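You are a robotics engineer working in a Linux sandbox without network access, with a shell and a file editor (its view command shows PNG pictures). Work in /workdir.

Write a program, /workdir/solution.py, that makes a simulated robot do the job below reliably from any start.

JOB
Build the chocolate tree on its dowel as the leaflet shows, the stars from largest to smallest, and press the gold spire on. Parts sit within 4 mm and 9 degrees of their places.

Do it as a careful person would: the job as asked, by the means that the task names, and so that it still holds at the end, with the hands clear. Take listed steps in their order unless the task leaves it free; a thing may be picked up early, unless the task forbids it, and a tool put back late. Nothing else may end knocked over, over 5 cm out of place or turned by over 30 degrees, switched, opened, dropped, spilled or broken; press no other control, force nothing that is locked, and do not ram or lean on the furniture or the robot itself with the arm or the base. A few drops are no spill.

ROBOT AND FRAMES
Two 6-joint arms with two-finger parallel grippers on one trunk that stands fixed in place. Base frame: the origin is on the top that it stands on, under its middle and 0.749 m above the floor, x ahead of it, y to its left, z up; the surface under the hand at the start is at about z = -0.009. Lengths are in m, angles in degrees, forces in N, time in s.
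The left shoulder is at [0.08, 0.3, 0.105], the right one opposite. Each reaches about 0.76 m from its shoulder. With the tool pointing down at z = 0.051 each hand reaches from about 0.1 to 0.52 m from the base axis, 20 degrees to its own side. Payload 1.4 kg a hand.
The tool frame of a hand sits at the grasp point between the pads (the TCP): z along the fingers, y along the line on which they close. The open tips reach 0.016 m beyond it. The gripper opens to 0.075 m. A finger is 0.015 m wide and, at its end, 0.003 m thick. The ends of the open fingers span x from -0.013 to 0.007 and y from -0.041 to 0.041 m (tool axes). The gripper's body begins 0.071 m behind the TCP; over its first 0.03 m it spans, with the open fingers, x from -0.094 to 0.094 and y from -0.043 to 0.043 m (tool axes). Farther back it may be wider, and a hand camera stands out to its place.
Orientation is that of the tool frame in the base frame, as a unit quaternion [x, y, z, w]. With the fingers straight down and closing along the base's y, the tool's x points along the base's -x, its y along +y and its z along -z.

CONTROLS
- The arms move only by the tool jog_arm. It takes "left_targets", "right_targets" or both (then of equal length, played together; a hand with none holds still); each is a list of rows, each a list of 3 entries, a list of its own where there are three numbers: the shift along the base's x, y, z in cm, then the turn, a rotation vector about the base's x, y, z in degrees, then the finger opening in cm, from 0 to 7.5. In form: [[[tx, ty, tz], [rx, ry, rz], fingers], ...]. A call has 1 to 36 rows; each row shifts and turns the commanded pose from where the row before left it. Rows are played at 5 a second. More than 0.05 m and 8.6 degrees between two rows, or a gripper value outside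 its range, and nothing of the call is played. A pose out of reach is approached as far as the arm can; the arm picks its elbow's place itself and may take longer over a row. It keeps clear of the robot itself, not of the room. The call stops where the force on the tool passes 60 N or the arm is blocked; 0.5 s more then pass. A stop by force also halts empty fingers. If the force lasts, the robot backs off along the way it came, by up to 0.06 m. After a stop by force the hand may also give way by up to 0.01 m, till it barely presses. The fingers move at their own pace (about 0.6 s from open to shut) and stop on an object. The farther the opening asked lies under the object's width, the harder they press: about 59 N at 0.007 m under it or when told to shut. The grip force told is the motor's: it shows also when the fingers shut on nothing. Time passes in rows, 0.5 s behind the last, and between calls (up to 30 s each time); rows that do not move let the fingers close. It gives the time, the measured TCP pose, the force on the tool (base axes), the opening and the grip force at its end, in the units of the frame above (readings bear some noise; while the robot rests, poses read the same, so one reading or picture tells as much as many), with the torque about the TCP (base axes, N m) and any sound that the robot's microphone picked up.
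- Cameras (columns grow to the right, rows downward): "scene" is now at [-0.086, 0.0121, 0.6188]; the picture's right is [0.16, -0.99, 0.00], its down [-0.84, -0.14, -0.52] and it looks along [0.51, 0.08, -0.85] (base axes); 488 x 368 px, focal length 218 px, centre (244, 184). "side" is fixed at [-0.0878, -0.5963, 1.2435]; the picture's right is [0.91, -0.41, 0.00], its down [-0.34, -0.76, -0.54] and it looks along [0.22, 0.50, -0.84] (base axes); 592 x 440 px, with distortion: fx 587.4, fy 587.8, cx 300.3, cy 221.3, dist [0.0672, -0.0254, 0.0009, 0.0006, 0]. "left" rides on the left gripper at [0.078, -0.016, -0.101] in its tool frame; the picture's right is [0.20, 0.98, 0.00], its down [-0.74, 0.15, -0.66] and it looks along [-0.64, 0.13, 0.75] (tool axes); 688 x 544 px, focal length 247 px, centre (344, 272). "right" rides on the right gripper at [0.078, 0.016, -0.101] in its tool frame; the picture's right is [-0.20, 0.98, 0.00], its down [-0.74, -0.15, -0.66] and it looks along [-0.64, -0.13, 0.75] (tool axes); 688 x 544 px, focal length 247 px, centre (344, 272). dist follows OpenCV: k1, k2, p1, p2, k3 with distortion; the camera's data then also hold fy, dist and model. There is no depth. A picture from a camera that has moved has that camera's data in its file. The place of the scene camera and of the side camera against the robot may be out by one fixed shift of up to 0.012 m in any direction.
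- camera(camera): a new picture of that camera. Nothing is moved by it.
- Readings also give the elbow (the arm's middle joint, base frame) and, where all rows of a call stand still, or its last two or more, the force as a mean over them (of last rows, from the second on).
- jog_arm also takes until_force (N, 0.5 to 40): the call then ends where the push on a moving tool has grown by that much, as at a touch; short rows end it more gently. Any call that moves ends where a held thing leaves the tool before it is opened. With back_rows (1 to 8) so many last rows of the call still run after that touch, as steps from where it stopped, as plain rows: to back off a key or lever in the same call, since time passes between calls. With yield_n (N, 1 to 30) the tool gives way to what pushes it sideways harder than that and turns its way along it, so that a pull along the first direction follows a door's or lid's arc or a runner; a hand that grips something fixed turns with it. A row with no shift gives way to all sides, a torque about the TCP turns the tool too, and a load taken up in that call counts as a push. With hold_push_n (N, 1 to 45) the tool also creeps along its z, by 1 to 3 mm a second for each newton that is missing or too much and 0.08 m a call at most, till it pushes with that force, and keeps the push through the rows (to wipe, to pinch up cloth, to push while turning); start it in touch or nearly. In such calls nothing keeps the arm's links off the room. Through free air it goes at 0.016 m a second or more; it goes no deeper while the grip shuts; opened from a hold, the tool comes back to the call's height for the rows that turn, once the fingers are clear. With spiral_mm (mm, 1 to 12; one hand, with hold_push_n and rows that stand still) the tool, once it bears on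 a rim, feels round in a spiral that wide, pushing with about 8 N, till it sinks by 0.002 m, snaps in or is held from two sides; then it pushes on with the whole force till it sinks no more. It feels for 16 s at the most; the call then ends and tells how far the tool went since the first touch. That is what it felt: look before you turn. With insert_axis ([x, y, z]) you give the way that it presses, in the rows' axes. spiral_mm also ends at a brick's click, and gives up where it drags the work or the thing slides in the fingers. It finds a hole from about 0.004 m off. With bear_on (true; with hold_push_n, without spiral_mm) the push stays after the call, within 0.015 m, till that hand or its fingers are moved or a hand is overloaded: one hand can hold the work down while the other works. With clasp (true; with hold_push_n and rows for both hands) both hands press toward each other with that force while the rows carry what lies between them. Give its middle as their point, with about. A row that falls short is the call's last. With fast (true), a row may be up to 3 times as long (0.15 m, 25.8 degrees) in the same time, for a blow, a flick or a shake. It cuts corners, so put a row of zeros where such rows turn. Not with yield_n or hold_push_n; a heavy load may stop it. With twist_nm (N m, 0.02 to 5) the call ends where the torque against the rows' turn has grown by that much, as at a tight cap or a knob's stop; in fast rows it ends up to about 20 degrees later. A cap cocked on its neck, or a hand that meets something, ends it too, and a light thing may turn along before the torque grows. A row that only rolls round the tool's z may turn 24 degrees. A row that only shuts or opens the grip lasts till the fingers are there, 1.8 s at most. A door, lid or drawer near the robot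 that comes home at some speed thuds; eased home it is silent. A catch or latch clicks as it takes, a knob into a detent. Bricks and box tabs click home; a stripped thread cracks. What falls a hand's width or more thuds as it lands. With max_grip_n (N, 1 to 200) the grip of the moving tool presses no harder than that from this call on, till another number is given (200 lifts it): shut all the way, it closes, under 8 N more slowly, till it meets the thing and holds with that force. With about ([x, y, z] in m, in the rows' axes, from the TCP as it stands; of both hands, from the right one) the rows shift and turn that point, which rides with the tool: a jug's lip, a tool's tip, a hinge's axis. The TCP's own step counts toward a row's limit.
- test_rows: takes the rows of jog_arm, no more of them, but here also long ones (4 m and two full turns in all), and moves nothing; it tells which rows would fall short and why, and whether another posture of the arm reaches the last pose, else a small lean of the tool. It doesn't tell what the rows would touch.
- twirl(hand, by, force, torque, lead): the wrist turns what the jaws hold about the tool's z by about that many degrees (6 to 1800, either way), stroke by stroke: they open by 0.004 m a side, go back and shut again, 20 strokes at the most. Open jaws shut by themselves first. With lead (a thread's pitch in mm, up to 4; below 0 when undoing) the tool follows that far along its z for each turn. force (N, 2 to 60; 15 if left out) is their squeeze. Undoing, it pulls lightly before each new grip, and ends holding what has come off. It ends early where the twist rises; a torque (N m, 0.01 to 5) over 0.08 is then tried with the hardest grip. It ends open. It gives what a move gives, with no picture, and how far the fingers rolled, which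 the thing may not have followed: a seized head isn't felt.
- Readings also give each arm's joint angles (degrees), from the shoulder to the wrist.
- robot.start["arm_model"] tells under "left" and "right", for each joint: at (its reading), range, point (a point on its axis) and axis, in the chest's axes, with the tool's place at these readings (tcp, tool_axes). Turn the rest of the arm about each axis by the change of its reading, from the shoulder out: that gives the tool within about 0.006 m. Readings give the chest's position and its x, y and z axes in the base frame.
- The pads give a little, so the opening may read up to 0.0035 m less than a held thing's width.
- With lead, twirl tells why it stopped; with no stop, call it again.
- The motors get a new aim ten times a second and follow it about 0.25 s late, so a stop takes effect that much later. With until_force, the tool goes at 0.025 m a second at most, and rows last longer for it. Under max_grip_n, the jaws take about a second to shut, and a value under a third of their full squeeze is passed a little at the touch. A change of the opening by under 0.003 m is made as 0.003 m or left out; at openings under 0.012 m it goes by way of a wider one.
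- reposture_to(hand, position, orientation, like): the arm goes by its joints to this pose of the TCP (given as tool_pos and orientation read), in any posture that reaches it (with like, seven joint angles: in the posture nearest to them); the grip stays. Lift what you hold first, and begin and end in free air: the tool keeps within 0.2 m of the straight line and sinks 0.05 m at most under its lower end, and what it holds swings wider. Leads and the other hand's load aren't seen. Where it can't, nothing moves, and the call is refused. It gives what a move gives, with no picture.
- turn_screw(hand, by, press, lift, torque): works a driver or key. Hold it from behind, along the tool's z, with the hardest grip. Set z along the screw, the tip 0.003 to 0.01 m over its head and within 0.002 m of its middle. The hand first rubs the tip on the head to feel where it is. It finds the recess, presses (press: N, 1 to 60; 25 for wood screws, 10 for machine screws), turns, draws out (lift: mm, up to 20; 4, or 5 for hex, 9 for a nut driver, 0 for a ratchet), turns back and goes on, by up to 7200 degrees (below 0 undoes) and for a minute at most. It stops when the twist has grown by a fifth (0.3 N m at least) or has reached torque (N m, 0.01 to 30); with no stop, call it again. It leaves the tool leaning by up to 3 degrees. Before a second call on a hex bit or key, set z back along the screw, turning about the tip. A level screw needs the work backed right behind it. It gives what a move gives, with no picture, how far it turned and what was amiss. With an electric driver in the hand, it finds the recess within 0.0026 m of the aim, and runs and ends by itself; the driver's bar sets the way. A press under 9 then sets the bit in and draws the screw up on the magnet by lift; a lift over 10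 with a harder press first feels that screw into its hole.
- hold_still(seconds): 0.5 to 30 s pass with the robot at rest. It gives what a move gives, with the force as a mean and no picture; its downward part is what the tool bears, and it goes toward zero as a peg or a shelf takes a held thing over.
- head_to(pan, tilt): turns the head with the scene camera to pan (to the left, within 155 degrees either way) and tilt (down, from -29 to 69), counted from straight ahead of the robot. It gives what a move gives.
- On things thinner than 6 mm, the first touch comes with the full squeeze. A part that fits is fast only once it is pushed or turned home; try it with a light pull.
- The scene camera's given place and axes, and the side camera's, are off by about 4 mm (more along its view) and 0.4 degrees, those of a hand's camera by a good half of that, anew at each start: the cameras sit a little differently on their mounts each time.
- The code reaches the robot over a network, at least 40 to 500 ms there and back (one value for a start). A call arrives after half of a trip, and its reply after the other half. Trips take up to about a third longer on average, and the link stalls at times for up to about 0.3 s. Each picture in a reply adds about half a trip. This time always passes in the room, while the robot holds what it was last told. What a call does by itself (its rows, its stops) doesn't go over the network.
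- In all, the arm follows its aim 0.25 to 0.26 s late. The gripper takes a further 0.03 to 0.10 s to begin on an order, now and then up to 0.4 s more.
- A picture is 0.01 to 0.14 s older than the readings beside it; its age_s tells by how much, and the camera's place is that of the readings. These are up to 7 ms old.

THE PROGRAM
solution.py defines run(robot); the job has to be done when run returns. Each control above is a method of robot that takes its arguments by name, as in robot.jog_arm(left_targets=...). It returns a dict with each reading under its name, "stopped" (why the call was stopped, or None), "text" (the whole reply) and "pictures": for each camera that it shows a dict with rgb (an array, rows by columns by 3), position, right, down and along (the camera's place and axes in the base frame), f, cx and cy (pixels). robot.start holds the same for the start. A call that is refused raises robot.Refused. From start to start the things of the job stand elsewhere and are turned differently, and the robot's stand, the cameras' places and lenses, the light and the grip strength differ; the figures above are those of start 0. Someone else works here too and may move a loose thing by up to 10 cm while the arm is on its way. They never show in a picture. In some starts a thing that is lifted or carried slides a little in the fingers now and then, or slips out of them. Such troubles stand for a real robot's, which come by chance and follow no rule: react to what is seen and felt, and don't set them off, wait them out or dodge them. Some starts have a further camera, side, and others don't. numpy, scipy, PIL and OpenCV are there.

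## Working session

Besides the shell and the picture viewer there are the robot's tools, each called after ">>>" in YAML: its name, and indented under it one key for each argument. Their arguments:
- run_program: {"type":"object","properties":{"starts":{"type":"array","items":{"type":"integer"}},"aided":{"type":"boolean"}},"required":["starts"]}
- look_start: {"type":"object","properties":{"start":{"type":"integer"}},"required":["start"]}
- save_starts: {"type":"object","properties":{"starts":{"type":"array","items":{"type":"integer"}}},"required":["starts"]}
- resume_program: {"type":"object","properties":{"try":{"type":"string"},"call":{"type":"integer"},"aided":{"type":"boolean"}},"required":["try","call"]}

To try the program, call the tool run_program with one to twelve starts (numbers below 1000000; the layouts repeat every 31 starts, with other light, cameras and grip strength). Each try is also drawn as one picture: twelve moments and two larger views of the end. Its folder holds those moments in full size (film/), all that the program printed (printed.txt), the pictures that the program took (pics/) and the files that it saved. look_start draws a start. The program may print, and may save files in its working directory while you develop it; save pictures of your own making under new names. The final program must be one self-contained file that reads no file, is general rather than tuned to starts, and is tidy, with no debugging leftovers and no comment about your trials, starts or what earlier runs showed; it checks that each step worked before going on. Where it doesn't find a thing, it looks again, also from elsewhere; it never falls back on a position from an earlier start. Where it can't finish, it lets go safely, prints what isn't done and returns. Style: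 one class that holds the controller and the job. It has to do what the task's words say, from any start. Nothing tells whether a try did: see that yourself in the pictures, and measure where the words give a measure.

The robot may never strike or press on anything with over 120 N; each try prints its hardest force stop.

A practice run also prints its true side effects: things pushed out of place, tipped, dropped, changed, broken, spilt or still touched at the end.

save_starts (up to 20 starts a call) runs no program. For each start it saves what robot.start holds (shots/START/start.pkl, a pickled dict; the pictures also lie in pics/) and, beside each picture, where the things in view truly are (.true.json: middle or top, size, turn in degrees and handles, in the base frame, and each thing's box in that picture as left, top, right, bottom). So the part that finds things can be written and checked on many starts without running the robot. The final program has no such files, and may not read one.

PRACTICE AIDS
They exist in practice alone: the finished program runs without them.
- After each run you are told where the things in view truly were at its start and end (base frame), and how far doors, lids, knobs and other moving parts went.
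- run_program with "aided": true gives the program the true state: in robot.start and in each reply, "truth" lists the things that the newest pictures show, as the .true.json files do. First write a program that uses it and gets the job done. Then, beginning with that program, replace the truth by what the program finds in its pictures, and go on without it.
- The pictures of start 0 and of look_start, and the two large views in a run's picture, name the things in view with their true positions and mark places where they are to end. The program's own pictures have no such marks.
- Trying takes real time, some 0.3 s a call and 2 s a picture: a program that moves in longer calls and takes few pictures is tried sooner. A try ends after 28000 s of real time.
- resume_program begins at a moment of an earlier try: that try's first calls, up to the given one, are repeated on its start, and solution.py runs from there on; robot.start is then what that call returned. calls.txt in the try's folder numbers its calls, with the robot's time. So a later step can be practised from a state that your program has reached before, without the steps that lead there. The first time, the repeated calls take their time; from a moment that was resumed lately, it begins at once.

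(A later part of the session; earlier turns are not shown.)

```bash
cd /workdir; cat src/d_plan.py; sed -n 1,140p src/a_head.py
```

```text
    # ------------------------------------------------------------ planning

    def dowel(self, height):
        return self.pose(self.foot)[:3, 3] + height * UP

    def seat(self):
        """The height above the table at which the next part comes to rest."""
        return FOOT_TOP + sum(part.shape.height for part in self.stack)

    def limp(self, part):
        """Whether a part is a star that droops in the firmest grip it stands, and so is carried hanging."""
        return part.name in STARS and part.droops > (0 if self.firmness < FIRM else 2)

    def grip_at(self, part, pose, lift, heading, tilt):
        """The tool pose over or at a grip; a star that is to hang is taken deeper, or it would swing out."""
        floor = pose[2, 3] if part.name in STARS else self.level()
        tool = grip_pose(part.name, pose, floor + lift, heading, tilt)
        return moved(tool, (4 * ahead_of(tool) - 1.5 * UP) * MM * self.limp(part))

    def due_yaw(self, name):
        """The yaw at which the topmost star has its tips over the notches of the one below."""
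        yaws = np.array([yaw_of(self.pose(t)) for t in self.stack if t.name in STARS and t.name != name])
        if name not in STARS or not len(yaws):
            return None
        yaws = yaws + 30 * DEG * np.arange(len(yaws), 0, -1)
        return yaws[-1] + wrap(yaws - yaws[-1], 60 * DEG).mean() / 2

    def burden(self, arm, tools, opening, but, offsets, least=2 * MM):
        """How awkward a batch of tool poses is, shifted by each offset; infinite where one can't be had."""
        q = np.array([self.solve(arm, moved(tools, offset)) for offset in offsets])
        spare = joint_room(q).min(0)
        cost = np.where(spare > 3 * DEG, np.maximum(0, 1 - spare / (18 * DEG)) ** 2 * 3, np.inf)
        cost += 0.3 * (q[0, :, 4] - np.pi / 2) ** 2 + 0.1 * q[0, :, 5] ** 2
        cost += sum(2 * np.exp(-(joint_distance(q, snag).min(0) / 0.07) ** 2) for snag in arm.snags)
        fine = np.isfinite(cost)
        if fine.any():
            room = self.clearance(arm, q[[0, -1]][:, fine].reshape(-1, 6), opening, None, but, False, 15 * MM)
            room = room.reshape(2, -1).min(0)
            cost[fine] += np.where(room > least, 3 * (1 - room / (15 * MM)) ** 2, np.inf)
        return cost

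    def grips(self, part, pose, hover=HOVER):
        """Every way to take a part that lies at a pose, with its cost."""
        tilts = np.arange(-35, 51, 5) * DEG
        headings, tilts = (a.ravel() for a in np.meshgrid(grip_headings(part.name, pose), tilts))
        tools = self.grip_at(part, pose, 0, headings, tilts)
        helds = inverse(tools) @ pose
        skews = abs(helds[:, 1, 2])
        # Right beside an arm's base, the fingers may have to be spread round its corner.
        openings = {open_width(part.name)} | ({MAX_GAP} if base_distance(pose[:3, 3]) < 0.15 else set())
        ways = []
        for arm, opening in product(self.arms.values(), openings):
            costs = self.burden(arm, tools, opening, [part], [0 * UP, hover * UP]) + 12 * skews
            costs += (np.minimum(tilts + 15 * DEG, 0) / (20 * DEG)) ** 2 + (opening > min(openings))
            ways += [Record(arm=arm, heading=headings[k], tilt=tilts[k], tool=tools[k], held=helds[k], skew=skews[k],
                            opening=min(opening + 20 * MM * skews[k], MAX_GAP), hover=hover, cost=costs[k], spots=[])
                     for k in np.flatnonzero(np.isfinite(costs))]
        return ways

    def viable(self, way):
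        """Whether the robot lets its hand come down to a grip, with a little room to spare."""
        arm, place = way.arm, way.tool[:3, 3]
        if arm.opening != way.opening:
            self.fingers(arm, way.opening)
        spare = 4 * MM * bearing(heading_of(arm_base(np.sign(place[1])) - place))
        return self.admitted(arm, moved(way.tool, np.outer([0.6, 0, 1], way.hover * UP) + spare))

    def lowest(self, part, held):
        """How far down the dowel a part that is held so can be brought."""
        return entry_height("spire") if part.name == "spire" else max(self.seat(), DOWEL_TOP - headroom(held))

    def threading(self, arm, part, held):
        """The cost of threading a part that an arm holds so, and the best headings at the tip and below."""
        tilt, lowest = upright_tilt(held), self.lowest(part, held)
        fall = lowest - self.seat()
        flattest = np.pi if part.name == "spire" else 62 * DEG
        if not -5 * DEG <= tilt <= flattest or fall > (3 * MM if part.name in STARS else 75 * MM):
            return np.inf, 0, 0
        headings, yaw = np.arange(-180, 180, 10) * DEG, self.due_yaw(part.name)
        if yaw is not None:
            headings += heading_of(ahead_of(upright_pose(held, UP, 0.0, yaw)))

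        def costs(height, rise, hanging=False):
            tools = upright_pose(held, self.dowel(height), headings)
            offsets = [0 * UP, rise * UP] + [arc_start(tools, 0.866 * part.shape.radius)] * hanging
            return self.burden(arm, tools, grip_width(part.name), [part, self.foot] + self.stack, offsets, 8 * MM)

        top, way = costs(DOWEL_TOP - 7 * MM, APPROACH + 7 * MM, self.limp(part)), DOWEL_TOP - lowest
        middle_way, bottom = costs(lowest + way / 3, way / 3), costs(lowest, way / 3)
        ends = np.arange(0, 36, 1 if yaw is None else 6)[:, None]
        twists = np.array([0, -2, 2, -4, 4, -6, 6])[:1 if way < 20 * MM else None]
        total = (top[(ends + twists) % 36] + middle_way[(ends + twists // 2) % 36] / 2 + bottom[ends]) / 2.5
        total += abs(twists) * 0.3
        end, twist = np.unravel_index(total.argmin(), total.shape)
        comfort = (tilt - (85 if part.name == "spire" else 35) * DEG) / (25 * DEG)
        heading = headings[ends[end, 0]]
        return total.min() + (fall / 0.04) ** 2 + comfort ** 2, heading + twists[twist] * 10 * DEG, heading

    def direct(self, part, pose, known):
        """The ways to take a part from a pose and thread it, cheapest first; known keeps threadings worked out."""
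        ways = [way for way in self.grips(part, pose) if way.skew < 0.15]
        for way in ways:
            key = way.arm.name, round(upright_tilt(way.held) / DEG)
            if key not in known:
                known[key] = self.threading(way.arm, part, way.held)[0]
            way.cost += known[key]
        return sorted((way for way in ways if way.cost < np.inf), key=lambda way: way.cost)

    def table_room(self, part, places, far):
        """How far places on the table are from all things but a part, up to far."""
        room = np.full(places.shape[:-1], far)
        for thing in self.known():
            if thing is not part and thing.holder is self.table:
                local = apply(inverse(self.pose(thing)), places * [1, 1, 0] + (self.level() + 8 * MM) * UP)
                for piece in thing.shape.pieces:
                    room = np.minimum(room, (local @ piece.planes[:, :3].T + piece.planes[:, 3]).max(-1))
        return room

    def free_spots(self, part):
        """Places between the things where a part can lie in the open, the roomiest in the middle first."""
        spots = self.spots[(abs(self.spots - MIDFIELD)[:, :2] < [0.19, 0.42]).all(1)]
        room = self.table_room(part, spots, 0.06 + part.shape.radius) - max(part.shape.radius, part.shape.height / 2)
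        order = np.argsort(0.12 * norm(spots - MIDFIELD) - room + self.rng.uniform(0, 0.03, len(spots)))
        return spots[order[room[order] > 15 * MM]]

    def relay(self, arm, part, held, spot, known):
        """The cost of putting a held part down on a spot to thread it from there, and the best heading."""
        headings = np.arange(-180, 180, 20) * DEG
        tools = resting_pose(part.name, held, spot + self.level() * UP, headings)
        hanging = self.limp(part) or part is arm.load and self.hangs(part)
        offsets = [0 * UP, HOVER * UP] + [arc_start(tools, 1.7 * part.shape.radius)] * hanging
        costs = self.burden(arm, tools, open_width(part.name), [part], offsets, 6 * MM)
        order = np.argsort(costs)[:18 if has_yaw(part.name, tools[0] @ held) else 1:2]
        options = [(np.inf, 0)]
        for k in order[np.isfinite(costs[order])]:
            pose = moved(at_rest(part.name, tools[k] @ held), self.level() * UP)
            onward = [way.cost for way in self.direct(part, pose, known)]
            options.append((costs[k] / 2 + min(onward + [50]), headings[k]))
        return min(options)

    def plan(self, part):
        """A grip that gets a part onto the dowel, by way of a spot on the table if that helps; None if hemmed in."""
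        known = {}
        best = next(filter(self.viable, self.direct(part, self.pose(part), known)), Record(cost=np.inf))
        if best.cost < DETOUR + 1.5:
            return best
        grips = self.grips(part, self.pose(part))
        if min([way.cost for way in grips], default=np.inf) > 6:
            grips += self.grips(part, self.pose(part), 0.6 * HOVER)
        grips.sort(key=lambda way: way.cost + (way.tilt - 25 * DEG) ** 2)
        grips = list(islice(filter(self.viable, grips), 12))
        if not grips:
            return None
        for count, spot in enumerate(self.free_spots(part)[:60]):
            if count > 10 and best.cost < 20:
                break
            way = grips[min(int(self.rng.exponential(count / 3)), len(grips) - 1)]
            cost = DETOUR + way.cost + self.relay(way.arm, part, way.held, spot, known)[0]
            if cost < best.cost:
                best = Record(**{**vars(way), "cost": cost, "spots": [spot]})
        if best.cost == np.inf:
            raise RuntimeError(f"no way was found to bring the {part.name} to the dowel")
        return best

    def nudging(self, part):
        """An arm, a pose for its shut fingers and a stroke from there that pushes a part into the open."""
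        centre = middle(part.name, self.pose(part))
        rim = apply(self.pose(part), part.shape.edges[::5, :3]) - centre
        axes = attitude(*(a.ravel() * DEG for a in np.meshgrid(np.arange(0, 360, 20), [0, 25, 48])))
        options = []
        for arm, way in product(self.arms.values(), bearing(np.arange(0, 360, 15) * DEG)):
            room = self.table_room(part, centre + rim + np.outer([0, 0.01, 0.03, 0.06], way)[:, None], 0.04).min(1)
            if room.min() >= min(room[0], 3 * MM):
                behind = 18 * MM - (rim @ way).min()
                start = (centre - behind * way) * [1, 1, 0] + (self.level() + 7 * MM) * UP
                tools, stroke = frame(start - 15 * MM * axes[..., 2], axes), (behind + 30 * MM) * way
                costs = self.burden(arm, tools, 0, [], [0 * UP, HOVER * UP])
                costs += self.burden(arm, tools, 0, [part], [stroke / 2, stroke], 5 * MM)
                costs += 30 * norm(centre + 0.06 * way - MIDFIELD) - 100 * room[-1] + self.rng.uniform(0, 1)
                options.append((costs.min(), arm, tools[costs.argmin()], stroke))
        cost, *nudge = min(options, key=lambda option: option[0], default=[np.inf])
        if cost == np.inf:
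            raise RuntimeError(f"the fingers can't get at the {part.name}")
        return nudge

    def pressing(self, tip):
        """The arm and heading for a push down on a place: the soft wrist should have a short lever."""
        headings = np.arange(0, 360, 3) * DEG
        tools = pressing_pose(tip, headings)
        ways = []
        for arm in self.arms.values():
            costs = self.burden(arm, tools, 0, self.stack[-1:], [0 * UP, APPROACH * UP], 8 * MM)
            q = self.solve(arm, tools)
            lead = PRESS * press_lead(arm.side, q)
            costs += (norm(lead) / (10 * DEG)) ** 2 + np.maximum(0, DEG - joint_room(q + lead)) / DEG
            costs += np.maximum(0, abs(q[:, 4] - np.pi / 2) - 77 * DEG) / DEG + self.rng.uniform(0, 0.3, len(costs))
            ways.append((costs.min(), arm, headings[costs.argmin()]))
        cost, arm, heading = min(ways, key=lambda way: way[0])
        if cost == np.inf:
            raise RuntimeError("the top of the tree is out of reach")
        return arm, heading
"""Builds the chocolate tree on its dowel and presses the spire on.

One Kalman filter holds the errors of both arms and of the cameras together with the pose of
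every thing. It is fed by fitting the outlines of the things to the edges in each picture.
Lengths are in m and angles in radians, unless a name or a comment says otherwise.
"""
from functools import lru_cache
from itertools import islice, product
from types import SimpleNamespace as Record

import cv2
import numpy as np
from scipy import ndimage
from scipy.sparse.csgraph import dijkstra
from scipy.spatial import ConvexHull
from scipy.spatial.transform import Rotation

MM = 1e-3
DEG = np.pi / 180
UP = np.array([0.0, 0.0, 1.0])

# The parts, as the leaflet orders them. A star is given by the radii of its tips and notches.
STARS = {"star 1": (66, 28.8), "star 2": (58, 26.8), "star 3": (50, 24.8),
         "star 4": (43, 22.8), "star 5": (36, 20.8), "star 6": (29, 18.8)}
ORDER = ["trunk", "star 1", "ring", "star 2", "ring", "star 3", "ring", "star 4", "ring",
         "star 5", "ring", "star 6", "spire"]
FOOT_TOP = 24 * MM
DOWEL_TOP = 206 * MM

# The arms: joint ranges, joint stiffness in N m / rad and the TCP as seen from the wrist.
JOINT_LOW = np.array([-148, -88, 2, -88, 2, -118]) * DEG
JOINT_HIGH = np.array([173, 118, 175, 88, 178, 118]) * DEG
STIFFNESS = np.array([370.0, 370.0, 400.0, 17.0, 17.0, 17.0])
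UPPER_ARM, FOREARM, WRIST_LINK, ELBOW_BEND = 0.264, 0.25224, 0.0741, 13.76 * DEG
WRIST_TO_TCP = np.array([0.044, 0.0, 0.1663])
MAX_GAP = 75 * MM
FLAT = np.array([6.3, 7.5, -30]) * MM  # a point on the flat back of a shut finger
PADS = np.array([1.0, 0.0, 10.0]) * MM  # where the fingers touch a part

# How the job is done.
HOVER = 50 * MM       # over the table, before a part is taken or put down
APPROACH = 25 * MM    # over the dowel, before a part is threaded
MIDFIELD = np.array([0.33, 0.0, 0.0])  # where both arms reach well
DETOUR = 3.0          # the cost of putting a part down on the way to take it anew
CREEP = np.array([0.4 * MM, 0.15 * MM, 0.4 * MM, 0.3 * DEG, 0.8 * DEG, 0.3 * DEG])  # of a part in the fingers
GENTLE = 8            # a grip, in N, that soft chocolate stands
FIRM = 25             # a grip, in N, that holds a star level
PAD_GIVE = 0.055 * MM  # for each newton of grip
PRESS = 76.0          # the hardest push that is asked of an arm, in N; it gives about 0.7 of it


# ---------------------------------------------------------------- poses

def vec(x, y, z):
    return np.stack(np.broadcast_arrays(x, y, z), -1).astype(float)


def norm(v):
    return np.linalg.norm(v, axis=-1)


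def frame(place=(0, 0, 0), axes=np.eye(3)):
    """Homogeneous poses; like all helpers here it takes one item or a batch."""
    place = np.asarray(place, float)
    pose = np.zeros(np.broadcast_shapes(place.shape[:-1], axes.shape[:-2]) + (4, 4))
    pose[..., :3, :3], pose[..., :3, 3], pose[..., 3, 3] = axes, place, 1
    return pose


def turn(v):
    return Rotation.from_rotvec(np.reshape(v, (-1, 3))).as_matrix().reshape(np.shape(v) + (3,))


def turn_vector(axes):
    return Rotation.from_matrix(axes.reshape(-1, 3, 3)).as_rotvec().reshape(axes.shape[:-1])


def to_pose(step):
    return frame(step[..., :3], turn(step[..., 3:]))


def to_step(pose):
    return np.concatenate([pose[..., :3, 3], turn_vector(pose[..., :3, :3])], -1)


def inverse(pose):
    return np.linalg.inv(pose)


def apply(pose, points):
    return points @ np.swapaxes(pose[..., :3, :3], -1, -2) + pose[..., None, :3, 3]


def moved(pose, by):
    return frame(pose[..., :3, 3] + by, pose[..., :3, :3])


def bearing(heading):
    return vec(np.cos(heading), np.sin(heading), 0)


def heading_of(v):
    return np.arctan2(v[..., 1], v[..., 0])


def wrap(angle, period=2 * np.pi):
    return (angle + period / 2) % period - period / 2


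def attitude(heading, tilt):
    """Tool axes with a level grip line; tilt 0 points down, 90 degrees along the heading."""
    ahead, tilt = bearing(heading), np.asarray(tilt, float)[..., None]
    z = np.sin(tilt) * ahead - np.cos(tilt) * UP
    x = -np.cos(tilt) * ahead - np.sin(tilt) * UP
    return np.stack([x, np.cross(z, x), z], -1)


# ---------------------------------------------------------------- arm kinematics

def arm_base(side):
    return np.array([0.06, 0.3 * side, 0.105])


def arm_chain(side, q):
    """Points on the six joint axes, the axes and the tool pose; side is 1 on the left."""
    out = bearing(-side * q[..., 0])
    across = np.cross(UP, out)

    def link(pitch):
        return np.sin(pitch)[..., None] * out + np.cos(pitch)[..., None] * UP

    pitch = q[..., 1:4].sum(-1)
    sway, roll = side * (q[..., 4:5] - np.pi / 2), -side * q[..., 5:6]
    shoulder = arm_base(side) + 0.02 * out
    elbow = shoulder + UPPER_ARM * link(q[..., 1])
    forearm = elbow + FOREARM * link(q[..., 1] + q[..., 2] - ELBOW_BEND)
    wrist = forearm + WRIST_LINK * link(pitch)
    z = np.cos(sway) * link(pitch) + np.sin(sway) * across
    hinge = link(pitch + np.pi / 2)
    x = np.cos(roll) * hinge + np.sin(roll) * np.cross(z, hinge)
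```

>>> run_program:
  starts: [242,243,244,245,246,247,248,249,250,251,252,253]

```text
start 242: the program ran to its end; ended at 1366 s after 869 calls; force stops 0; side effects: none; picture: runs/067_start242/film.png
truly, at the start (base frame, m): marble tree foot middle [0.331, -0.082, 0.102], turned 78.0 degrees; chocolate trunk middle [0.233, 0.063, 0.012], turned 178.0 degrees; chocolate star middle [0.111, -0.478, 0.005], turned 31.0 degrees; white chocolate ring middle [0.498, -0.161, 0.006], turned -99.0 degrees; chocolate star middle [0.453, 0.082, 0.005], turned 86.0 degrees; white chocolate ring middle [0.317, -0.257, 0.006], turned -61.0 degrees; chocolate star middle [0.224, 0.323, 0.005], turned -45.0 degrees; white chocolate ring middle [0.499, -0.107, 0.006], turned -50.0 degrees; chocolate star middle [0.426, -0.337, 0.005], turned 114.0 degrees; white chocolate ring middle [0.318, -0.458, 0.006], turned 5.0 degrees; chocolate star middle [0.458, 0.205, 0.005], turned 168.0 degrees; white chocolate ring middle [0.548, -0.258, 0.006], turned -80.0 degrees; chocolate star middle [0.106, -0.077, 0.005], turned -173.0 degrees; gold spire middle [0.244, -0.242, 0.012], turned 159.0 degrees; chocolate tree leaflet middle [0.642, 0.089, 0.131], turned -90.0 degrees
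truly, at the end (base frame, m): marble tree foot middle [0.333, -0.079, 0.102], turned 78.0 degrees; chocolate trunk middle [0.333, -0.079, 0.036], turned 143.0 degrees; chocolate star middle [0.332, -0.079, 0.055], turned -168.0 degrees; white chocolate ring middle [0.333, -0.08, 0.119], turned -75.0 degrees; chocolate star middle [0.333, -0.08, 0.081], turned 43.0 degrees; white chocolate ring middle [0.333, -0.079, 0.093], turned -21.0 degrees; chocolate star middle [0.333, -0.079, 0.106], turned -107.0 degrees; white chocolate ring middle [0.333, -0.079, 0.068], turned -90.0 degrees; chocolate star middle [0.333, -0.08, 0.132], turned 163.0 degrees; white chocolate ring middle [0.333, -0.079, 0.171], turned 88.0 degrees; chocolate star middle [0.333, -0.08, 0.158], turned 132.0 degrees; white chocolate ring middle [0.333, -0.079, 0.145], turned -25.0 degrees; chocolate star middle [0.334, -0.079, 0.184], turned -78.0 degrees; gold spire middle [0.333, -0.079, 0.225], turned -157.0 degrees
stack 13 snapped True calls 869 pics 173 clock 1366.0 cpu 62

start 243: the program ran to its end; ended at 1270 s after 1079 calls; force stops 0; side effects: none; picture: runs/067_start243/film.png
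truly, at the start (base frame, m): marble tree foot middle [0.194, -0.079, 0.095], turned 92.0 degrees; chocolate trunk middle [0.282, 0.067, 0.005], turned -42.0 degrees; chocolate star middle [0.442, -0.389, -0.002], turned -177.0 degrees; white chocolate ring middle [0.336, 0.178, -0.001], turned -129.0 degrees; chocolate star middle [0.554, -0.173, -0.002], turned -79.0 degrees; white chocolate ring middle [0.381, -0.069, -0.001], turned 100.0 degrees; chocolate star middle [0.248, 0.327, -0.002], turned -157.0 degrees; white chocolate ring middle [0.656, -0.167, -0.001], turned 165.0 degrees; chocolate star middle [0.379, -0.178, -0.002], turned -162.0 degrees; white chocolate ring middle [0.317, -0.367, -0.001], turned 155.0 degrees; chocolate star middle [0.416, 0.274, -0.002], turned -4.0 degrees; white chocolate ring middle [0.526, 0.179, -0.001], turned -133.0 degrees; chocolate star middle [0.21, -0.351, -0.002], turned 102.0 degrees; gold spire middle [0.328, -0.291, 0.005], turned -9.0 degrees; chocolate tree leaflet middle [0.671, 0.211, 0.125], turned -88.0 degrees
truly, at the end (base frame, m): marble tree foot middle [0.193, -0.079, 0.095], turned 92.0 degrees; chocolate trunk middle [0.194, -0.079, 0.029], turned -68.0 degrees; chocolate star middle [0.193, -0.078, 0.048], turned -120.0 degrees; white chocolate ring middle [0.193, -0.079, 0.087], turned -129.0 degrees; chocolate star middle [0.193, -0.078, 0.074], turned -87.0 degrees; chocolate star middle [0.193, -0.078, 0.1], turned 62.0 degrees; white chocolate ring middle [0.193, -0.079, 0.165], turned -145.0 degrees; chocolate star middle [0.193, -0.079, 0.126], turned -148.0 degrees; white chocolate ring middle [0.193, -0.079, 0.113], turned -133.0 degrees; chocolate star middle [0.193, -0.078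, 0.152], turned -119.0 degrees; white chocolate ring middle [0.193, -0.078, 0.139], turned 157.0 degrees; chocolate star middle [0.192, -0.078, 0.178], turned -88.0 degrees; gold spire middle [0.193, -0.079, 0.218], turned 99.0 degrees
Trouble: the star 2 slipped out of the fingers.
stack 13 snapped True calls 1079 pics 189 clock 1270.3 cpu 76

start 244: the program ran to its end; ended at 1267 s after 1000 calls; force stops 0; side effects: none; picture: runs/067_start244/film.png
truly, at the start (base frame, m): marble tree foot middle [0.292, -0.026, 0.101], turned 78.0 degrees; chocolate trunk middle [0.457, -0.065, 0.011], turned 27.0 degrees; chocolate star middle [0.559, -0.273, 0.004], turned -85.0 degrees; white chocolate ring middle [0.251, 0.169, 0.005], turned -16.0 degrees; chocolate star middle [0.393, 0.171, 0.004], turned -88.0 degrees; white chocolate ring middle [0.182, 0.129, 0.005], turned -177.0 degrees; chocolate star middle [0.243, 0.313, 0.004], turned 148.0 degrees; white chocolate ring middle [0.351, -0.449, 0.005], turned 73.0 degrees; chocolate star middle [0.318, -0.19, 0.004], turned -113.0 degrees; white chocolate ring middle [0.338, -0.299, 0.005], turned 149.0 degrees; chocolate star middle [0.463, 0.361, 0.004], turned 85.0 degrees; white chocolate ring middle [0.502, 0.23, 0.005], turned 164.0 degrees; chocolate star middle [0.125, -0.179, 0.004], turned -128.0 degrees; gold spire middle [0.447, -0.146, 0.012], turned 28.0 degrees; chocolate tree leaflet middle [0.646, 0.182, 0.131], turned -94.0 degrees
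truly, at the end (base frame, m): marble tree foot middle [0.292, -0.026, 0.101], turned 78.0 degrees; chocolate trunk middle [0.292, -0.026, 0.035], turned 36.0 degrees; chocolate star middle [0.291, -0.026, 0.054], turned -40.0 degrees; white chocolate ring middle [0.292, -0.026, 0.093], turned -27.0 degrees; chocolate star middle [0.292, -0.026, 0.08], turned -131.0 degrees; white chocolate ring middle [0.292, -0.025, 0.067], turned 158.0 degrees; chocolate star middle [0.292, -0.026, 0.106], turned 19.0 degrees; white chocolate ring middle [0.292, -0.026, 0.171], turned 165.0 degrees; chocolate star middle [0.291, -0.026, 0.132], turned -131.0 degrees; white chocolate ring middle [0.292, -0.026, 0.119], turned -161.0 degrees; chocolate star middle [0.291, -0.026, 0.158], turned 19.0 degrees; white chocolate ring middle [0.292, -0.026, 0.145], turned 115.0 degrees; chocolate star middle [0.292, -0.026, 0.184], turned -71.0 degrees; gold spire middle [0.292, -0.026, 0.225], turned 113.0 degrees
stack 13 snapped True calls 1000 pics 180 clock 1267.2 cpu 64

start 245: the program ran to its end; ended at 1364 s after 1196 calls; force stops 0; side effects: none; picture: runs/067_start245/film.png
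truly, at the start (base frame, m): marble tree foot middle [0.287, 0.342, 0.094], turned -6.0 degrees; chocolate trunk middle [0.166, 0.195, 0.003], turned -58.0 degrees; chocolate star middle [0.241, -0.225, -0.004], turned 141.0 degrees; white chocolate ring middle [0.532, 0.401, -0.003], turned -48.0 degrees; chocolate star middle [0.65, 0.386, -0.004], turned -128.0 degrees; white chocolate ring middle [0.426, 0.226, -0.003], turned -5.0 degrees; chocolate star middle [0.45, 0.563, -0.004], turned 16.0 degrees; white chocolate ring middle [0.372, 0.184, -0.003], turned -5.0 degrees; chocolate star middle [0.31, 0.03, -0.004], turned -175.0 degrees; white chocolate ring middle [0.208, -0.008, -0.003], turned 121.0 degrees; chocolate star middle [0.451, 0.069, -0.004], turned -74.0 degrees; white chocolate ring middle [0.501, -0.021, -0.003], turned -94.0 degrees; chocolate star middle [0.046, -0.124, -0.004], turned 31.0 degrees; gold spire middle [0.437, -0.052, 0.004], turned 84.0 degrees; chocolate tree leaflet middle [0.768, 0.177, 0.123], turned -131.0 degrees
truly, at the end (base frame, m): marble tree foot middle [0.287, 0.342, 0.094], turned -6.0 degrees; chocolate trunk middle [0.287, 0.342, 0.027], turned -83.0 degrees; chocolate star middle [0.287, 0.343, 0.046], turned -180.0 degrees; white chocolate ring middle [0.286, 0.343, 0.111], turned -54.0 degrees; chocolate star middle [0.287, 0.342, 0.072], turned -92.0 degrees; white chocolate ring middle [0.287, 0.343, 0.085], turned 2.0 degrees; chocolate star middle [0.286, 0.342, 0.098], turned -2.0 degrees; white chocolate ring middle [0.287, 0.343, 0.059], turned 51.0 degrees; chocolate star middle [0.286, 0.342, 0.124], turned -152.0 degrees; white chocolate ring middle [0.287, 0.342, 0.137], turned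 -166.0 degrees; chocolate star middle [0.287, 0.342, 0.15], turned -2.0 degrees; white chocolate ring middle [0.287, 0.342, 0.163], turned -56.0 degrees; chocolate star middle [0.287, 0.342, 0.176], turned -153.0 degrees; gold spire middle [0.287, 0.342, 0.217], turned -96.0 degrees
stack 13 snapped True calls 1196 pics 193 clock 1364.2 cpu 68

start 246: the program ran to its end; ended at 1518 s after 1258 calls; force stops 0; side effects: none; picture: runs/067_start246/film.png
truly, at the start (base frame, m): marble tree foot middle [0.377, 0.009, 0.097], turned -104.0 degrees; chocolate trunk middle [0.23, 0.122, 0.007], turned 108.0 degrees; chocolate star middle [0.36, -0.426, 0.0], turned -45.0 degrees; white chocolate ring middle [0.477, 0.305, 0.001], turned 61.0 degrees; chocolate star middle [0.402, 0.204, 0.0], turned -82.0 degrees; white chocolate ring middle [0.201, -0.09, 0.001], turned -68.0 degrees; chocolate star middle [0.272, 0.429, 0.0], turned -64.0 degrees; white chocolate ring middle [0.38, -0.299, 0.001], turned 28.0 degrees; chocolate star middle [0.379, -0.169, 0.0], turned 67.0 degrees; white chocolate ring middle [0.092, -0.18, 0.001], turned 61.0 degrees; chocolate star middle [0.211, 0.275, 0.0], turned 3.0 degrees; white chocolate ring middle [0.501, 0.221, 0.001], turned 62.0 degrees; chocolate star middle [0.276, -0.234, 0.0], turned -98.0 degrees; gold spire middle [0.532, -0.114, 0.008], turned -45.0 degrees; chocolate tree leaflet middle [0.635, 0.326, 0.127], turned -91.0 degrees
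truly, at the end (base frame, m): marble tree foot middle [0.377, 0.009, 0.097], turned -104.0 degrees; chocolate trunk middle [0.377, 0.009, 0.031], turned 73.0 degrees; chocolate star middle [0.376, 0.008, 0.05], turned 9.0 degrees; white chocolate ring middle [0.376, 0.009, 0.141], turned 22.0 degrees; chocolate star middle [0.376, 0.009, 0.076], turned -141.0 degrees; white chocolate ring middle [0.376, 0.009, 0.063], turned -29.0 degrees; chocolate star middle [0.377, 0.008, 0.102], turned -171.0 degrees; white chocolate ring middle [0.376, 0.009, 0.115], turned 77.0 degrees; chocolate star middle [0.376, 0.009, 0.128], turned 39.0 degrees; white chocolate ring middle [0.377, 0.009, 0.167], turned 154.0 degrees; chocolate star middle [0.376, 0.008, 0.154], turned -50.0 degrees; white chocolate ring middle [0.376, 0.009, 0.089], turned 23.0 degrees; chocolate star middle [0.376, 0.009, 0.18], turned -81.0 degrees; gold spire middle [0.377, 0.009, 0.221], turned -134.0 degrees; chocolate tree leaflet middle [0.635, 0.326, 0.127], turned -91.0 degrees
Trouble: the star 2 didn't go onto the dowel.
Trouble: the left arm was stopped: a pose was out of reach.
stack 13 snapped True calls 1258 pics 212 clock 1518.1 cpu 66

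start 247: the program ran to its end; ended at 1473 s after 1091 calls; force stops 0; side effects: none; picture: runs/067_start247/film.png
truly, at the start (base frame, m): marble tree foot middle [0.369, -0.043, 0.095], turned -86.0 degrees; chocolate trunk middle [0.138, -0.124, 0.005], turned 170.0 degrees; chocolate star middle [0.412, -0.315, -0.002], turned -93.0 degrees; white chocolate ring middle [0.394, 0.372, -0.001], turned -53.0 degrees; chocolate star middle [0.412, 0.147, -0.002], turned -61.0 degrees; white chocolate ring middle [0.466, -0.169, -0.001], turned -85.0 degrees; chocolate star middle [0.215, 0.295, -0.002], turned 162.0 degrees; white chocolate ring middle [0.522, -0.245, -0.001], turned -115.0 degrees; chocolate star middle [0.607, -0.156, -0.002], turned 178.0 degrees; white chocolate ring middle [0.584, -0.273, -0.001], turned -133.0 degrees; chocolate star middle [0.471, 0.328, -0.002], turned -170.0 degrees; white chocolate ring middle [0.525, -0.033, -0.001], turned 56.0 degrees; chocolate star middle [0.351, -0.459, -0.002], turned -1.0 degrees; gold spire middle [0.504, -0.104, 0.006], turned 158.0 degrees; chocolate tree leaflet middle [0.658, 0.197, 0.125], turned -90.0 degrees
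truly, at the end (base frame, m): marble tree foot middle [0.369, -0.042, 0.095], turned -86.0 degrees; chocolate trunk middle [0.369, -0.042, 0.029], turned -146.0 degrees; chocolate star middle [0.369, -0.042, 0.048], turned -49.0 degrees; white chocolate ring middle [0.369, -0.042, 0.165], turned -119.0 degrees; chocolate star middle [0.368, -0.042, 0.074], turned -79.0 degrees; white chocolate ring middle [0.37, -0.042, 0.087], turned -63.0 degrees; chocolate star middle [0.369, -0.042, 0.1], turned -169.0 degrees; white chocolate ring middle [0.369, -0.043, 0.113], turned -97.0 degrees; chocolate star middle [0.369, -0.042, 0.126], turned 161.0 degrees; white chocolate ring middle [0.369, -0.042, 0.139], turned -79.0 degrees; chocolate star middle [0.369, -0.042, 0.152], turned -169.0 degrees; chocolate star middle [0.368, -0.042, 0.178], turned 101.0 degrees; gold spire middle [0.369, -0.042, 0.219], turned 84.0 degrees
Trouble: the star 3 didn't go onto the dowel.
Trouble: the ring isn't where it was.
stack 13 snapped True calls 1091 pics 183 clock 1472.9 cpu 73

start 248: the program ran to its end; ended at 1450 s after 1023 calls; force stops 0; side effects: none; picture: runs/067_start248/film.png
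truly, at the start (base frame, m): marble tree foot middle [0.32, 0.118, 0.094], turned -64.0 degrees; chocolate trunk middle [0.288, -0.029, 0.004], turned -113.0 degrees; chocolate star middle [0.533, -0.142, -0.003], turned -158.0 degrees; white chocolate ring middle [0.215, -0.08, -0.002], turned 97.0 degrees; chocolate star middle [0.374, 0.404, -0.003], turned -86.0 degrees; white chocolate ring middle [0.453, 0.098, -0.002], turned 10.0 degrees; chocolate star middle [0.21, 0.465, -0.003], turned 109.0 degrees; white chocolate ring middle [0.416, -0.136, -0.002], turned 171.0 degrees; chocolate star middle [0.222, -0.166, -0.003], turned 36.0 degrees; white chocolate ring middle [0.372, -0.263, -0.002], turned 44.0 degrees; chocolate star middle [0.087, 0.161, -0.003], turned -155.0 degrees; white chocolate ring middle [0.39, 0.555, -0.002], turned -32.0 degrees; chocolate star middle [0.389, -0.344, -0.003], turned -57.0 degrees; gold spire middle [0.478, 0.166, 0.005], turned -25.0 degrees; chocolate tree leaflet middle [0.619, 0.388, 0.124], turned -86.0 degrees
truly, at the end (base frame, m): marble tree foot middle [0.319, 0.12, 0.094], turned -64.0 degrees; chocolate trunk middle [0.319, 0.12, 0.028], turned -103.0 degrees; chocolate star middle [0.319, 0.121, 0.047], turned -90.0 degrees; white chocolate ring middle [0.319, 0.12, 0.086], turned 141.0 degrees; chocolate star middle [0.319, 0.12, 0.073], turned -120.0 degrees; chocolate star middle [0.319, 0.121, 0.099], turned -30.0 degrees; white chocolate ring middle [0.319, 0.12, 0.112], turned -174.0 degrees; chocolate star middle [0.319, 0.121, 0.125], turned 60.0 degrees; white chocolate ring middle [0.319, 0.121, 0.138], turned 104.0 degrees; chocolate star middle [0.319, 0.12, 0.151], turned 150.0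 degrees; white chocolate ring middle [0.319, 0.12, 0.164], turned -108.0 degrees; chocolate star middle [0.319, 0.12, 0.177], turned 0.0 degrees; gold spire middle [0.319, 0.12, 0.218], turned -151.0 degrees; chocolate tree leaflet middle [0.619, 0.388, 0.124], turned -86.0 degrees
Trouble: the spire isn't where it was.
stack 13 snapped True calls 1023 pics 174 clock 1449.9 cpu 63

start 249: the program ran to its end; ended at 1211 s after 1005 calls; force stops 0; side effects: none; picture: runs/067_start249/film.png
truly, at the start (base frame, m): marble tree foot middle [0.288, -0.028, 0.095], turned 142.0 degrees; chocolate trunk middle [0.342, 0.177, 0.005], turned 67.0 degrees; chocolate star middle [0.184, -0.213, -0.002], turned -170.0 degrees; white chocolate ring middle [0.357, 0.417, -0.001], turned -143.0 degrees; chocolate star middle [0.445, 0.235, -0.002], turned -143.0 degrees; white chocolate ring middle [0.469, 0.002, -0.001], turned 42.0 degrees; chocolate star middle [0.548, 0.442, -0.002], turned -107.0 degrees; white chocolate ring middle [0.417, 0.064, -0.001], turned -44.0 degrees; chocolate star middle [0.235, 0.227, -0.002], turned -160.0 degrees; white chocolate ring middle [0.477, -0.174, -0.001], turned -168.0 degrees; chocolate star middle [0.661, 0.231, -0.002], turned 167.0 degrees; white chocolate ring middle [0.612, 0.138, -0.001], turned 148.0 degrees; chocolate star middle [0.038, 0.102, -0.002], turned -180.0 degrees; gold spire middle [0.09, -0.055, 0.006], turned 70.0 degrees; chocolate tree leaflet middle [0.76, 0.088, 0.125], turned -134.0 degrees
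truly, at the end (base frame, m): marble tree foot middle [0.288, -0.028, 0.095], turned 142.0 degrees; chocolate trunk middle [0.288, -0.028, 0.029], turned 87.0 degrees; chocolate star middle [0.288, -0.029, 0.048], turned -141.0 degrees; white chocolate ring middle [0.288, -0.028, 0.165], turned 137.0 degrees; chocolate star middle [0.288, -0.029, 0.074], turned 129.0 degrees; white chocolate ring middle [0.288, -0.028, 0.087], turned 23.0 degrees; chocolate star middle [0.287, -0.028, 0.1], turned 159.0 degrees; chocolate star middle [0.287, -0.028, 0.126], turned -171.0 degrees; white chocolate ring middle [0.287, -0.028, 0.113], turned -133.0 degrees; chocolate star middle [0.288, -0.029, 0.152], turned 99.0 degrees; white chocolate ring middle [0.288, -0.029, 0.139], turned 97.0 degrees; chocolate star middle [0.287, -0.028, 0.178], turned -111.0 degrees; gold spire middle [0.288, -0.028, 0.219], turned 141.0 degrees
stack 13 snapped True calls 1005 pics 173 clock 1211.1 cpu 63

start 250: the program ran to its end; ended at 1276 s after 1059 calls; force stops 0; side effects: none; picture: runs/067_start250/film.png
truly, at the start (base frame, m): marble tree foot middle [0.343, 0.17, 0.098], turned -82.0 degrees; chocolate trunk middle [0.532, 0.109, 0.008], turned 160.0 degrees; chocolate star middle [0.553, -0.166, 0.001], turned 32.0 degrees; white chocolate ring middle [0.166, 0.076, 0.002], turned -118.0 degrees; chocolate star middle [0.395, 0.363, 0.001], turned 116.0 degrees; white chocolate ring middle [0.615, 0.032, 0.002], turned -136.0 degrees; chocolate star middle [0.181, 0.477, 0.001], turned 144.0 degrees; white chocolate ring middle [0.378, -0.114, 0.002], turned 166.0 degrees; chocolate star middle [0.386, -0.001, 0.001], turned -86.0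 degrees; white chocolate ring middle [0.28, 0.034, 0.002], turned -115.0 degrees; chocolate star middle [0.445, 0.539, 0.001], turned -170.0 degrees; white chocolate ring middle [0.202, 0.197, 0.002], turned -179.0 degrees; chocolate star middle [0.284, -0.276, 0.001], turned 164.0 degrees; gold spire middle [0.468, 0.103, 0.008], turned -83.0 degrees; chocolate tree leaflet middle [0.626, 0.412, 0.127], turned -88.0 degrees
truly, at the end (base frame, m): marble tree foot middle [0.343, 0.17, 0.098], turned -82.0 degrees; chocolate trunk middle [0.343, 0.17, 0.032], turned -174.0 degrees; chocolate star middle [0.343, 0.17, 0.051], turned 92.0 degrees; white chocolate ring middle [0.343, 0.171, 0.115], turned -74.0 degrees; chocolate star middle [0.344, 0.17, 0.077], turned 62.0 degrees; white chocolate ring middle [0.343, 0.17, 0.167], turned -120.0 degrees; chocolate star middle [0.343, 0.171, 0.103], turned 32.0 degrees; white chocolate ring middle [0.343, 0.171, 0.141], turned -164.0 degrees; chocolate star middle [0.343, 0.17, 0.128], turned -119.0 degrees; white chocolate ring middle [0.343, 0.17, 0.09], turned -85.0 degrees; chocolate star middle [0.343, 0.171, 0.154], turned 151.0 degrees; white chocolate ring middle [0.343, 0.17, 0.064], turned -163.0 degrees; chocolate star middle [0.343, 0.17, 0.18], turned -179.0 degrees; gold spire middle [0.343, 0.17, 0.221], turned -134.0 degrees
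Trouble: the trunk isn't where it was.
stack 13 snapped True calls 1059 pics 179 clock 1275.6 cpu 64

start 251: the program ran to its end; ended at 1070 s after 960 calls; force stops 0; side effects: none; picture: runs/067_start251/film.png
truly, at the start (base frame, m): marble tree foot middle [0.339, -0.125, 0.095], turned -92.0 degrees; chocolate trunk middle [0.121, -0.177, 0.004], turned 58.0 degrees; chocolate star middle [0.473, -0.478, -0.003], turned -101.0 degrees; white chocolate ring middle [0.218, 0.24, -0.002], turned 20.0 degrees; chocolate star middle [0.254, 0.077, -0.003], turned 91.0 degrees; white chocolate ring middle [0.488, -0.138, -0.002], turned 82.0 degrees; chocolate star middle [0.378, 0.094, -0.003], turned 2.0 degrees; white chocolate ring middle [0.351, -0.335, -0.002], turned 93.0 degrees; chocolate star middle [0.231, -0.388, -0.003], turned -122.0 degrees; white chocolate ring middle [0.239, -0.239, -0.002], turned -73.0 degrees; chocolate star middle [0.405, 0.284, -0.003], turned 92.0 degrees; white chocolate ring middle [0.591, -0.202, -0.002], turned 39.0 degrees; chocolate star middle [0.447, -0.293, -0.003], turned -63.0 degrees; gold spire middle [0.233, -0.087, 0.005], turned -127.0 degrees; chocolate tree leaflet middle [0.664, 0.119, 0.124], turned -92.0 degrees
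truly, at the end (base frame, m): marble tree foot middle [0.339, -0.127, 0.095], turned -92.0 degrees; chocolate trunk middle [0.339, -0.127, 0.028], turned 137.0 degrees; chocolate star middle [0.339, -0.126, 0.047], turned -61.0 degrees; white chocolate ring middle [0.339, -0.127, 0.164], turned -25.0 degrees; chocolate star middle [0.339, -0.127, 0.073], turned 89.0 degrees; white chocolate ring middle [0.339, -0.127, 0.06], turned 92.0 degrees; chocolate star middle [0.34, -0.126, 0.099], turned -1.0 degrees; white chocolate ring middle [0.339, -0.127, 0.112], turned 138.0 degrees; chocolate star middle [0.339, -0.127, 0.125], turned 29.0 degrees; white chocolate ring middle [0.339, -0.126, 0.086], turned -78.0 degrees; chocolate star middle [0.339, -0.127, 0.151], turned 58.0 degrees; white chocolate ring middle [0.339, -0.127, 0.138], turned 69.0 degrees; chocolate star middle [0.34, -0.127, 0.177], turned -33.0 degrees; gold spire middle [0.339, -0.127, 0.218], turned 176.0 degrees
stack 13 snapped True calls 960 pics 173 clock 1070.4 cpu 56

start 252: the program ran to its end; ended at 1314 s after 1050 calls; force stops 0; side effects: tr spire broken; picture: runs/067_start252/film.png
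truly, at the start (base frame, m): marble tree foot middle [0.315, -0.068, 0.099], turned 97.0 degrees; chocolate trunk middle [0.459, -0.16, 0.009], turned 59.0 degrees; chocolate star middle [0.271, -0.459, 0.002], turned 85.0 degrees; white chocolate ring middle [0.255, -0.195, 0.003], turned -89.0 degrees; chocolate star middle [0.216, 0.125, 0.002], turned -11.0 degrees; white chocolate ring middle [0.19, 0.007, 0.003], turned -112.0 degrees; chocolate star middle [0.296, 0.314, 0.002], turned 85.0 degrees; white chocolate ring middle [0.126, -0.423, 0.003], turned -148.0 degrees; chocolate star middle [0.437, -0.26, 0.002], turned -32.0 degrees; white chocolate ring middle [0.313, -0.341, 0.003], turned 72.0 degrees; chocolate star middle [0.403, 0.201, 0.002], turned -50.0 degrees; white chocolate ring middle [0.394, 0.113, 0.003], turned 24.0 degrees; chocolate star middle [0.051, -0.162, 0.002], turned 38.0 degrees; gold spire middle [0.159, -0.144, 0.01], turned -177.0 degrees; chocolate tree leaflet middle [0.597, 0.132, 0.129], turned -96.0 degrees
truly, at the end (base frame, m): marble tree foot middle [0.316, -0.068, 0.099], turned 97.0 degrees; chocolate star middle [0.315, -0.068, 0.052], turned -161.0 degrees; white chocolate ring middle [0.316, -0.068, 0.065], turned -89.0 degrees; chocolate star middle [0.316, -0.068, 0.078], turned 49.0 degrees; white chocolate ring middle [0.315, -0.068, 0.091], turned -97.0 degrees; chocolate star middle [0.316, -0.067, 0.104], turned -41.0 degrees; white chocolate ring middle [0.316, -0.067, 0.169], turned 37.0 degrees; chocolate star middle [0.316, -0.067, 0.13], turned -10.0 degrees; white chocolate ring middle [0.315, -0.068, 0.143], turned 137.0 degrees; chocolate star middle [0.316, -0.068, 0.156], turned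 -101.0 degrees; white chocolate ring middle [0.315, -0.067, 0.117], turned 43.0 degrees; chocolate star middle [0.315, -0.068, 0.182], turned 109.0 degrees; gold spire middle [0.544, -0.304, 0.008], turned -151.0 degrees; chocolate tree leaflet middle [0.597, 0.132, 0.129], turned -96.0 degrees
Trouble: the star 2 slipped out of the fingers.
Trouble: the right arm was stopped: stopped in row 2 (right hand): the arm was blocked (hand on something outside); the commanded pose is now the measured one.
Trouble: the tree isn't where it was.
Trouble: the tree isn't where it was.
Trouble: the tree isn't where it was.
Trouble: the tree isn't where it was.
Trouble: the tree isn't where it was.
Trouble: the tree isn't where it was.
Trouble: the tree isn't where it was.
Trouble: the tree isn't where it was.
Trouble: the tree isn't where it was.
Trouble: the tree isn't where it was.
Trouble: the tree isn't where it was.
Not done: the spire is on the dowel, but hasn't snapped home.
stack 13 snapped False calls 1050 pics 196 clock 1313.6 cpu 64

start 253: the program ran to its end; ended at 1476 s after 1399 calls; force stops 0; side effects: none; picture: runs/067_start253/film.png
truly, at the start (base frame, m): marble tree foot middle [0.289, -0.058, 0.095], turned -90.0 degrees; chocolate trunk middle [0.184, 0.175, 0.005], turned 6.0 degrees; chocolate star middle [0.393, -0.367, -0.002], turned 27.0 degrees; white chocolate ring middle [0.341, 0.182, -0.001], turned -24.0 degrees; chocolate star middle [0.382, 0.087, -0.002], turned -4.0 degrees; white chocolate ring middle [0.434, -0.056, -0.001], turned -169.0 degrees; chocolate star middle [0.247, 0.318, -0.002], turned -166.0 degrees; white chocolate ring middle [0.41, -0.13, -0.001], turned 31.0 degrees; chocolate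 star middle [0.302, -0.214, -0.002], turned -96.0 degrees; white chocolate ring middle [0.487, -0.152, -0.001], turned -73.0 degrees; chocolate star middle [0.374, 0.268, -0.002], turned -172.0 degrees; white chocolate ring middle [0.264, 0.194, -0.001], turned 145.0 degrees; chocolate star middle [0.376, -0.531, -0.002], turned -17.0 degrees; gold spire middle [0.154, -0.227, 0.006], turned 40.0 degrees; chocolate tree leaflet middle [0.611, 0.209, 0.125], turned -92.0 degrees
truly, at the end (base frame, m): marble tree foot middle [0.288, -0.056, 0.095], turned -92.0 degrees; chocolate trunk middle [0.287, -0.056, 0.029], turned -27.0 degrees; chocolate star middle [0.287, -0.056, 0.048], turned 78.0 degrees; white chocolate ring middle [0.288, -0.055, 0.139], turned -54.0 degrees; chocolate star middle [0.287, -0.056, 0.074], turned -12.0 degrees; chocolate star middle [0.288, -0.055, 0.1], turned -161.0 degrees; white chocolate ring middle [0.288, -0.055, 0.087], turned 32.0 degrees; chocolate star middle [0.287, -0.055, 0.126], turned -71.0 degrees; white chocolate ring middle [0.287, -0.056, 0.113], turned -38.0 degrees; chocolate star middle [0.287, -0.055, 0.152], turned 129.0 degrees; white chocolate ring middle [0.287, -0.055, 0.165], turned 118.0 degrees; chocolate star middle [0.287, -0.055, 0.178], turned 71.0 degrees; gold spire middle [0.288, -0.056, 0.219], turned 133.0 degrees; chocolate tree leaflet middle [0.611, 0.209, 0.125], turned -92.0 degrees
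Trouble: the star 1 drooped in the fingers.
Trouble: the star 1 drooped in the fingers.
Trouble: the ring didn't go onto the dowel.
Trouble: the star 3 didn't go onto the dowel.
Trouble: the right arm got no grip on the spire.
stack 13 snapped True calls 1399 pics 236 clock 1476.2 cpu 90
```

```bash
cd /workdir; cp -r src dev/src_067; grep -n "PLAN.*spire" runs/067_start252/dev.txt; awk '/PLAN.*spire/{f=1} f' runs/067_start252/dev.txt | cut -c1-220 | head -70
```

```text
194:PLAN 881 t1046 spire right h4 a-5 cost 0.2  [ 13.4 -13.5]
PLAN 881 t1046 spire right h4 a-5 cost 0.2  [ 13.4 -13.5]
  look 884 r confirm fits 1 known 15 | spire q0.75 n126
  look 887 r confirm fits 2 known 15 | spire q0.75 n150
  grasp 895 True 20.5 6.3
  look 900 r check_load fits 2 known 15 | spire q0.68 n95 | foot q0.69 n54
  look 903 r set_on fits 7 known 15 | spire q0.65 n94 | foot q0.91 n21 | off [ 0.9 -0.6 22.5]
  look 906 r check_load fits 7 known 15 | spire q0.63 n94 | foot q0.73 n23
  look 908 r set_on fits 8 known 15 | spire q0.66 n84 | foot q0.76 n14 | off [ 0.2 -0.2  4.1]
  look 909 l set_on fits 5 known 15 | spire q0.80 n53 | foot q0.99 n16 | off [-1.2 -0.9  3.3]
  look 915 r set_on fits 7 known 15 | spire q0.61 n85 | foot MISS | off [ 0.1 -0.2  4.2]
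  look 916 l set_on fits 5 known 15 | spire q0.81 n54 | foot q0.97 n15 | off [-0.1 -0.3  4. ]
  look 918 r entered fits 6 known 15 | spire MISS | foot MISS | off [ 0.1 -0.3 -2.2]
  look 919 l entered fits 4 known 15 | spire q0.83 n55 | foot MISS | off [ 0.1 -0.3 -2.3]
  look 926 r leave_on_dowel fits 3 known 15 | foot MISS | spire MISS
  FORGET 926 spire
  look 929 r inspect fits 1 known 15
  look 932 r inspect fits 5 known 15
  look 935 r inspect fits 2 known 15
  FORGET 935 spire
  look 940 l inspect fits 2 known 15
  look 946 r press fits 1 known 15 | foot MISS | spire q0.81 n183
  look 948 r press fits 3 known 15 | foot q0.99 n17 | spire q0.80 n229
  press 952 [-1.1, -0.9, 4.0] [326.  -24.7 276.8] [-0.  -0.2  0.2  2.1  0.2 -0.7] 0.0
  press 953 [1.0, 0.4, 5.2] [325.3 -25.  276.5] [-0.1  0.4  0.2  2.7 -0.1 -0.4] 0.0
  press 954 [0.3, 0.0, 10.6] [326.2 -25.  275.7] [ 0.1  0.3  0.6  3.7  0.1 -0.5] 0.0
  press 955 [-2.1, -1.4, 10.5] [326.5 -24.8 275.2] [ 0.1  0.4  1.   4.4  0.2 -0.5] 0.0
  press 956 [-2.1, 0.9, 12.8] [326.4 -25.  274.6] [ 0.1  0.5  1.1  5.5  0.3 -0.6] 0.0
  press 957 [-0.1, 0.6, 18.6] [326.5 -24.9 273.5] [ 0.1  0.7  1.2  6.7  0.2 -0.5] 0.0
  press 958 [0.4, -0.8, 18.7] [326.3 -24.9 270.6] [-0.   1.   0.4  9.4 -0.1 -1.3] 0.0
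  press 959 [-1.1, -0.2, 19.3] [325.6 -25.3 268.6] [ 0.   1.2  1.2  7.9 -0.  -0.5] 0.0
  press 960 [0.7, 1.0, 24.9] [325.4 -25.2 267.5] [-0.   1.3  1.2  9.2  0.1 -0.8] 0.0
  press 961 [1.4, 0.3, 27.7] [325.4 -25.2 267.1] [-0.   1.4  1.2 11.   0.1 -1.3] 0.0
  press 962 [0.5, -0.1, 30.9] [326.8 -24.8 266.7] [ 0.1  1.2  1.6 12.7  0.4 -1.5] 0.0
  press 963 [2.0, 0.1, 31.5] [326.3 -24.8 266.6] [ 0.   1.5  1.4 14.7  0.4 -2.1] 0.0
  press 964 [-1.0, -0.8, 35.9] [326.4 -24.8 265.8] [-0.   1.6  1.9 14.9  0.3 -1.9] 0.0
  press 965 [0.6, -1.6, 40.9] [326.5 -24.7 265.4] [-0.   1.8  1.9 16.6  0.4 -2.1] 0.0
  press 966 [2.5, 0.1, 43.3] [326.7 -24.6 265. ] [-0.1  2.1  1.7 18.6  0.2 -2.5] 0.0
  press 967 [0.1, -0.2, 45.2] [327.4 -24.6 264.2] [-0.   2.2  2.  19.4  0.1 -2.3] 0.0
  press 968 [-1.4, -0.6, 49.8] [327.6 -24.7 263.7] [ 0.   2.2  2.2 20.9  0.3 -2.6] 0.0
  press 969 [-1.6, -1.4, 51.5] [328.3 -24.4 262.9] [-0.   2.3  2.8 20.9  0.3 -1.8] 0.0
   ! 970 stopped in row 2 (right hand): the arm was blocked (hand on something outside); the commanded pose is now the measured one []
  press 970 [1.2, 0.2, 1.7] [333.7 -23.2 270.7] [0. 0. 0. 0. 0. 0.] 0.0
   ! 971 None ['heard: thud']
  press 971 [-1.2, -1.3, -0.5] [322.5 -25.8 274.2] [-0.  -0.   0.1 -4.9  0.3  1.1] 0.0
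PRINT Trouble: the right arm was stopped: stopped in row 2 (right hand): the arm was blocked (hand on something outside); the commanded pose is now the measured one.
  look 978 r press fits 0 known 15 | foot MISS | spire MISS
PRINT Trouble: the tree isn't where it was.
  glance 981 foot True [-0.1  0.2]
  look 985 r press fits 0 known 15 | foot MISS | spire MISS
PRINT Trouble: the tree isn't where it was.
  glance 988 foot True [-0.1  0.1]
  look 992 r press fits 0 known 15 | foot MISS | spire MISS
PRINT Trouble: the tree isn't where it was.
  glance 995 foot True [-0.1  0.1]
  look 999 r press fits 0 known 15 | foot MISS | spire MISS
PRINT Trouble: the tree isn't where it was.
  glance 1002 foot True [-0.   0.1]
  look 1006 r press fits 0 known 15 | foot MISS | spire MISS
PRINT Trouble: the tree isn't where it was.
  glance 1009 foot True [-0.   0.1]
  look 1013 r press fits 0 known 15 | foot MISS | spire MISS
PRINT Trouble: the tree isn't where it was.
  glance 1016 foot True [-0.  0.]
  look 1020 r press fits 0 known 15 | foot MISS | spire MISS
PRINT Trouble: the tree isn't where it was.
  glance 1023 foot True [-0.  0.]
  look 1027 r press fits 0 known 15 | foot MISS | spire MISS
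PRINT Trouble: the tree isn't where it was.
  glance 1030 foot True [-0.  0.]
  look 1034 r press fits 0 known 15 | foot MISS | spire MISS
```

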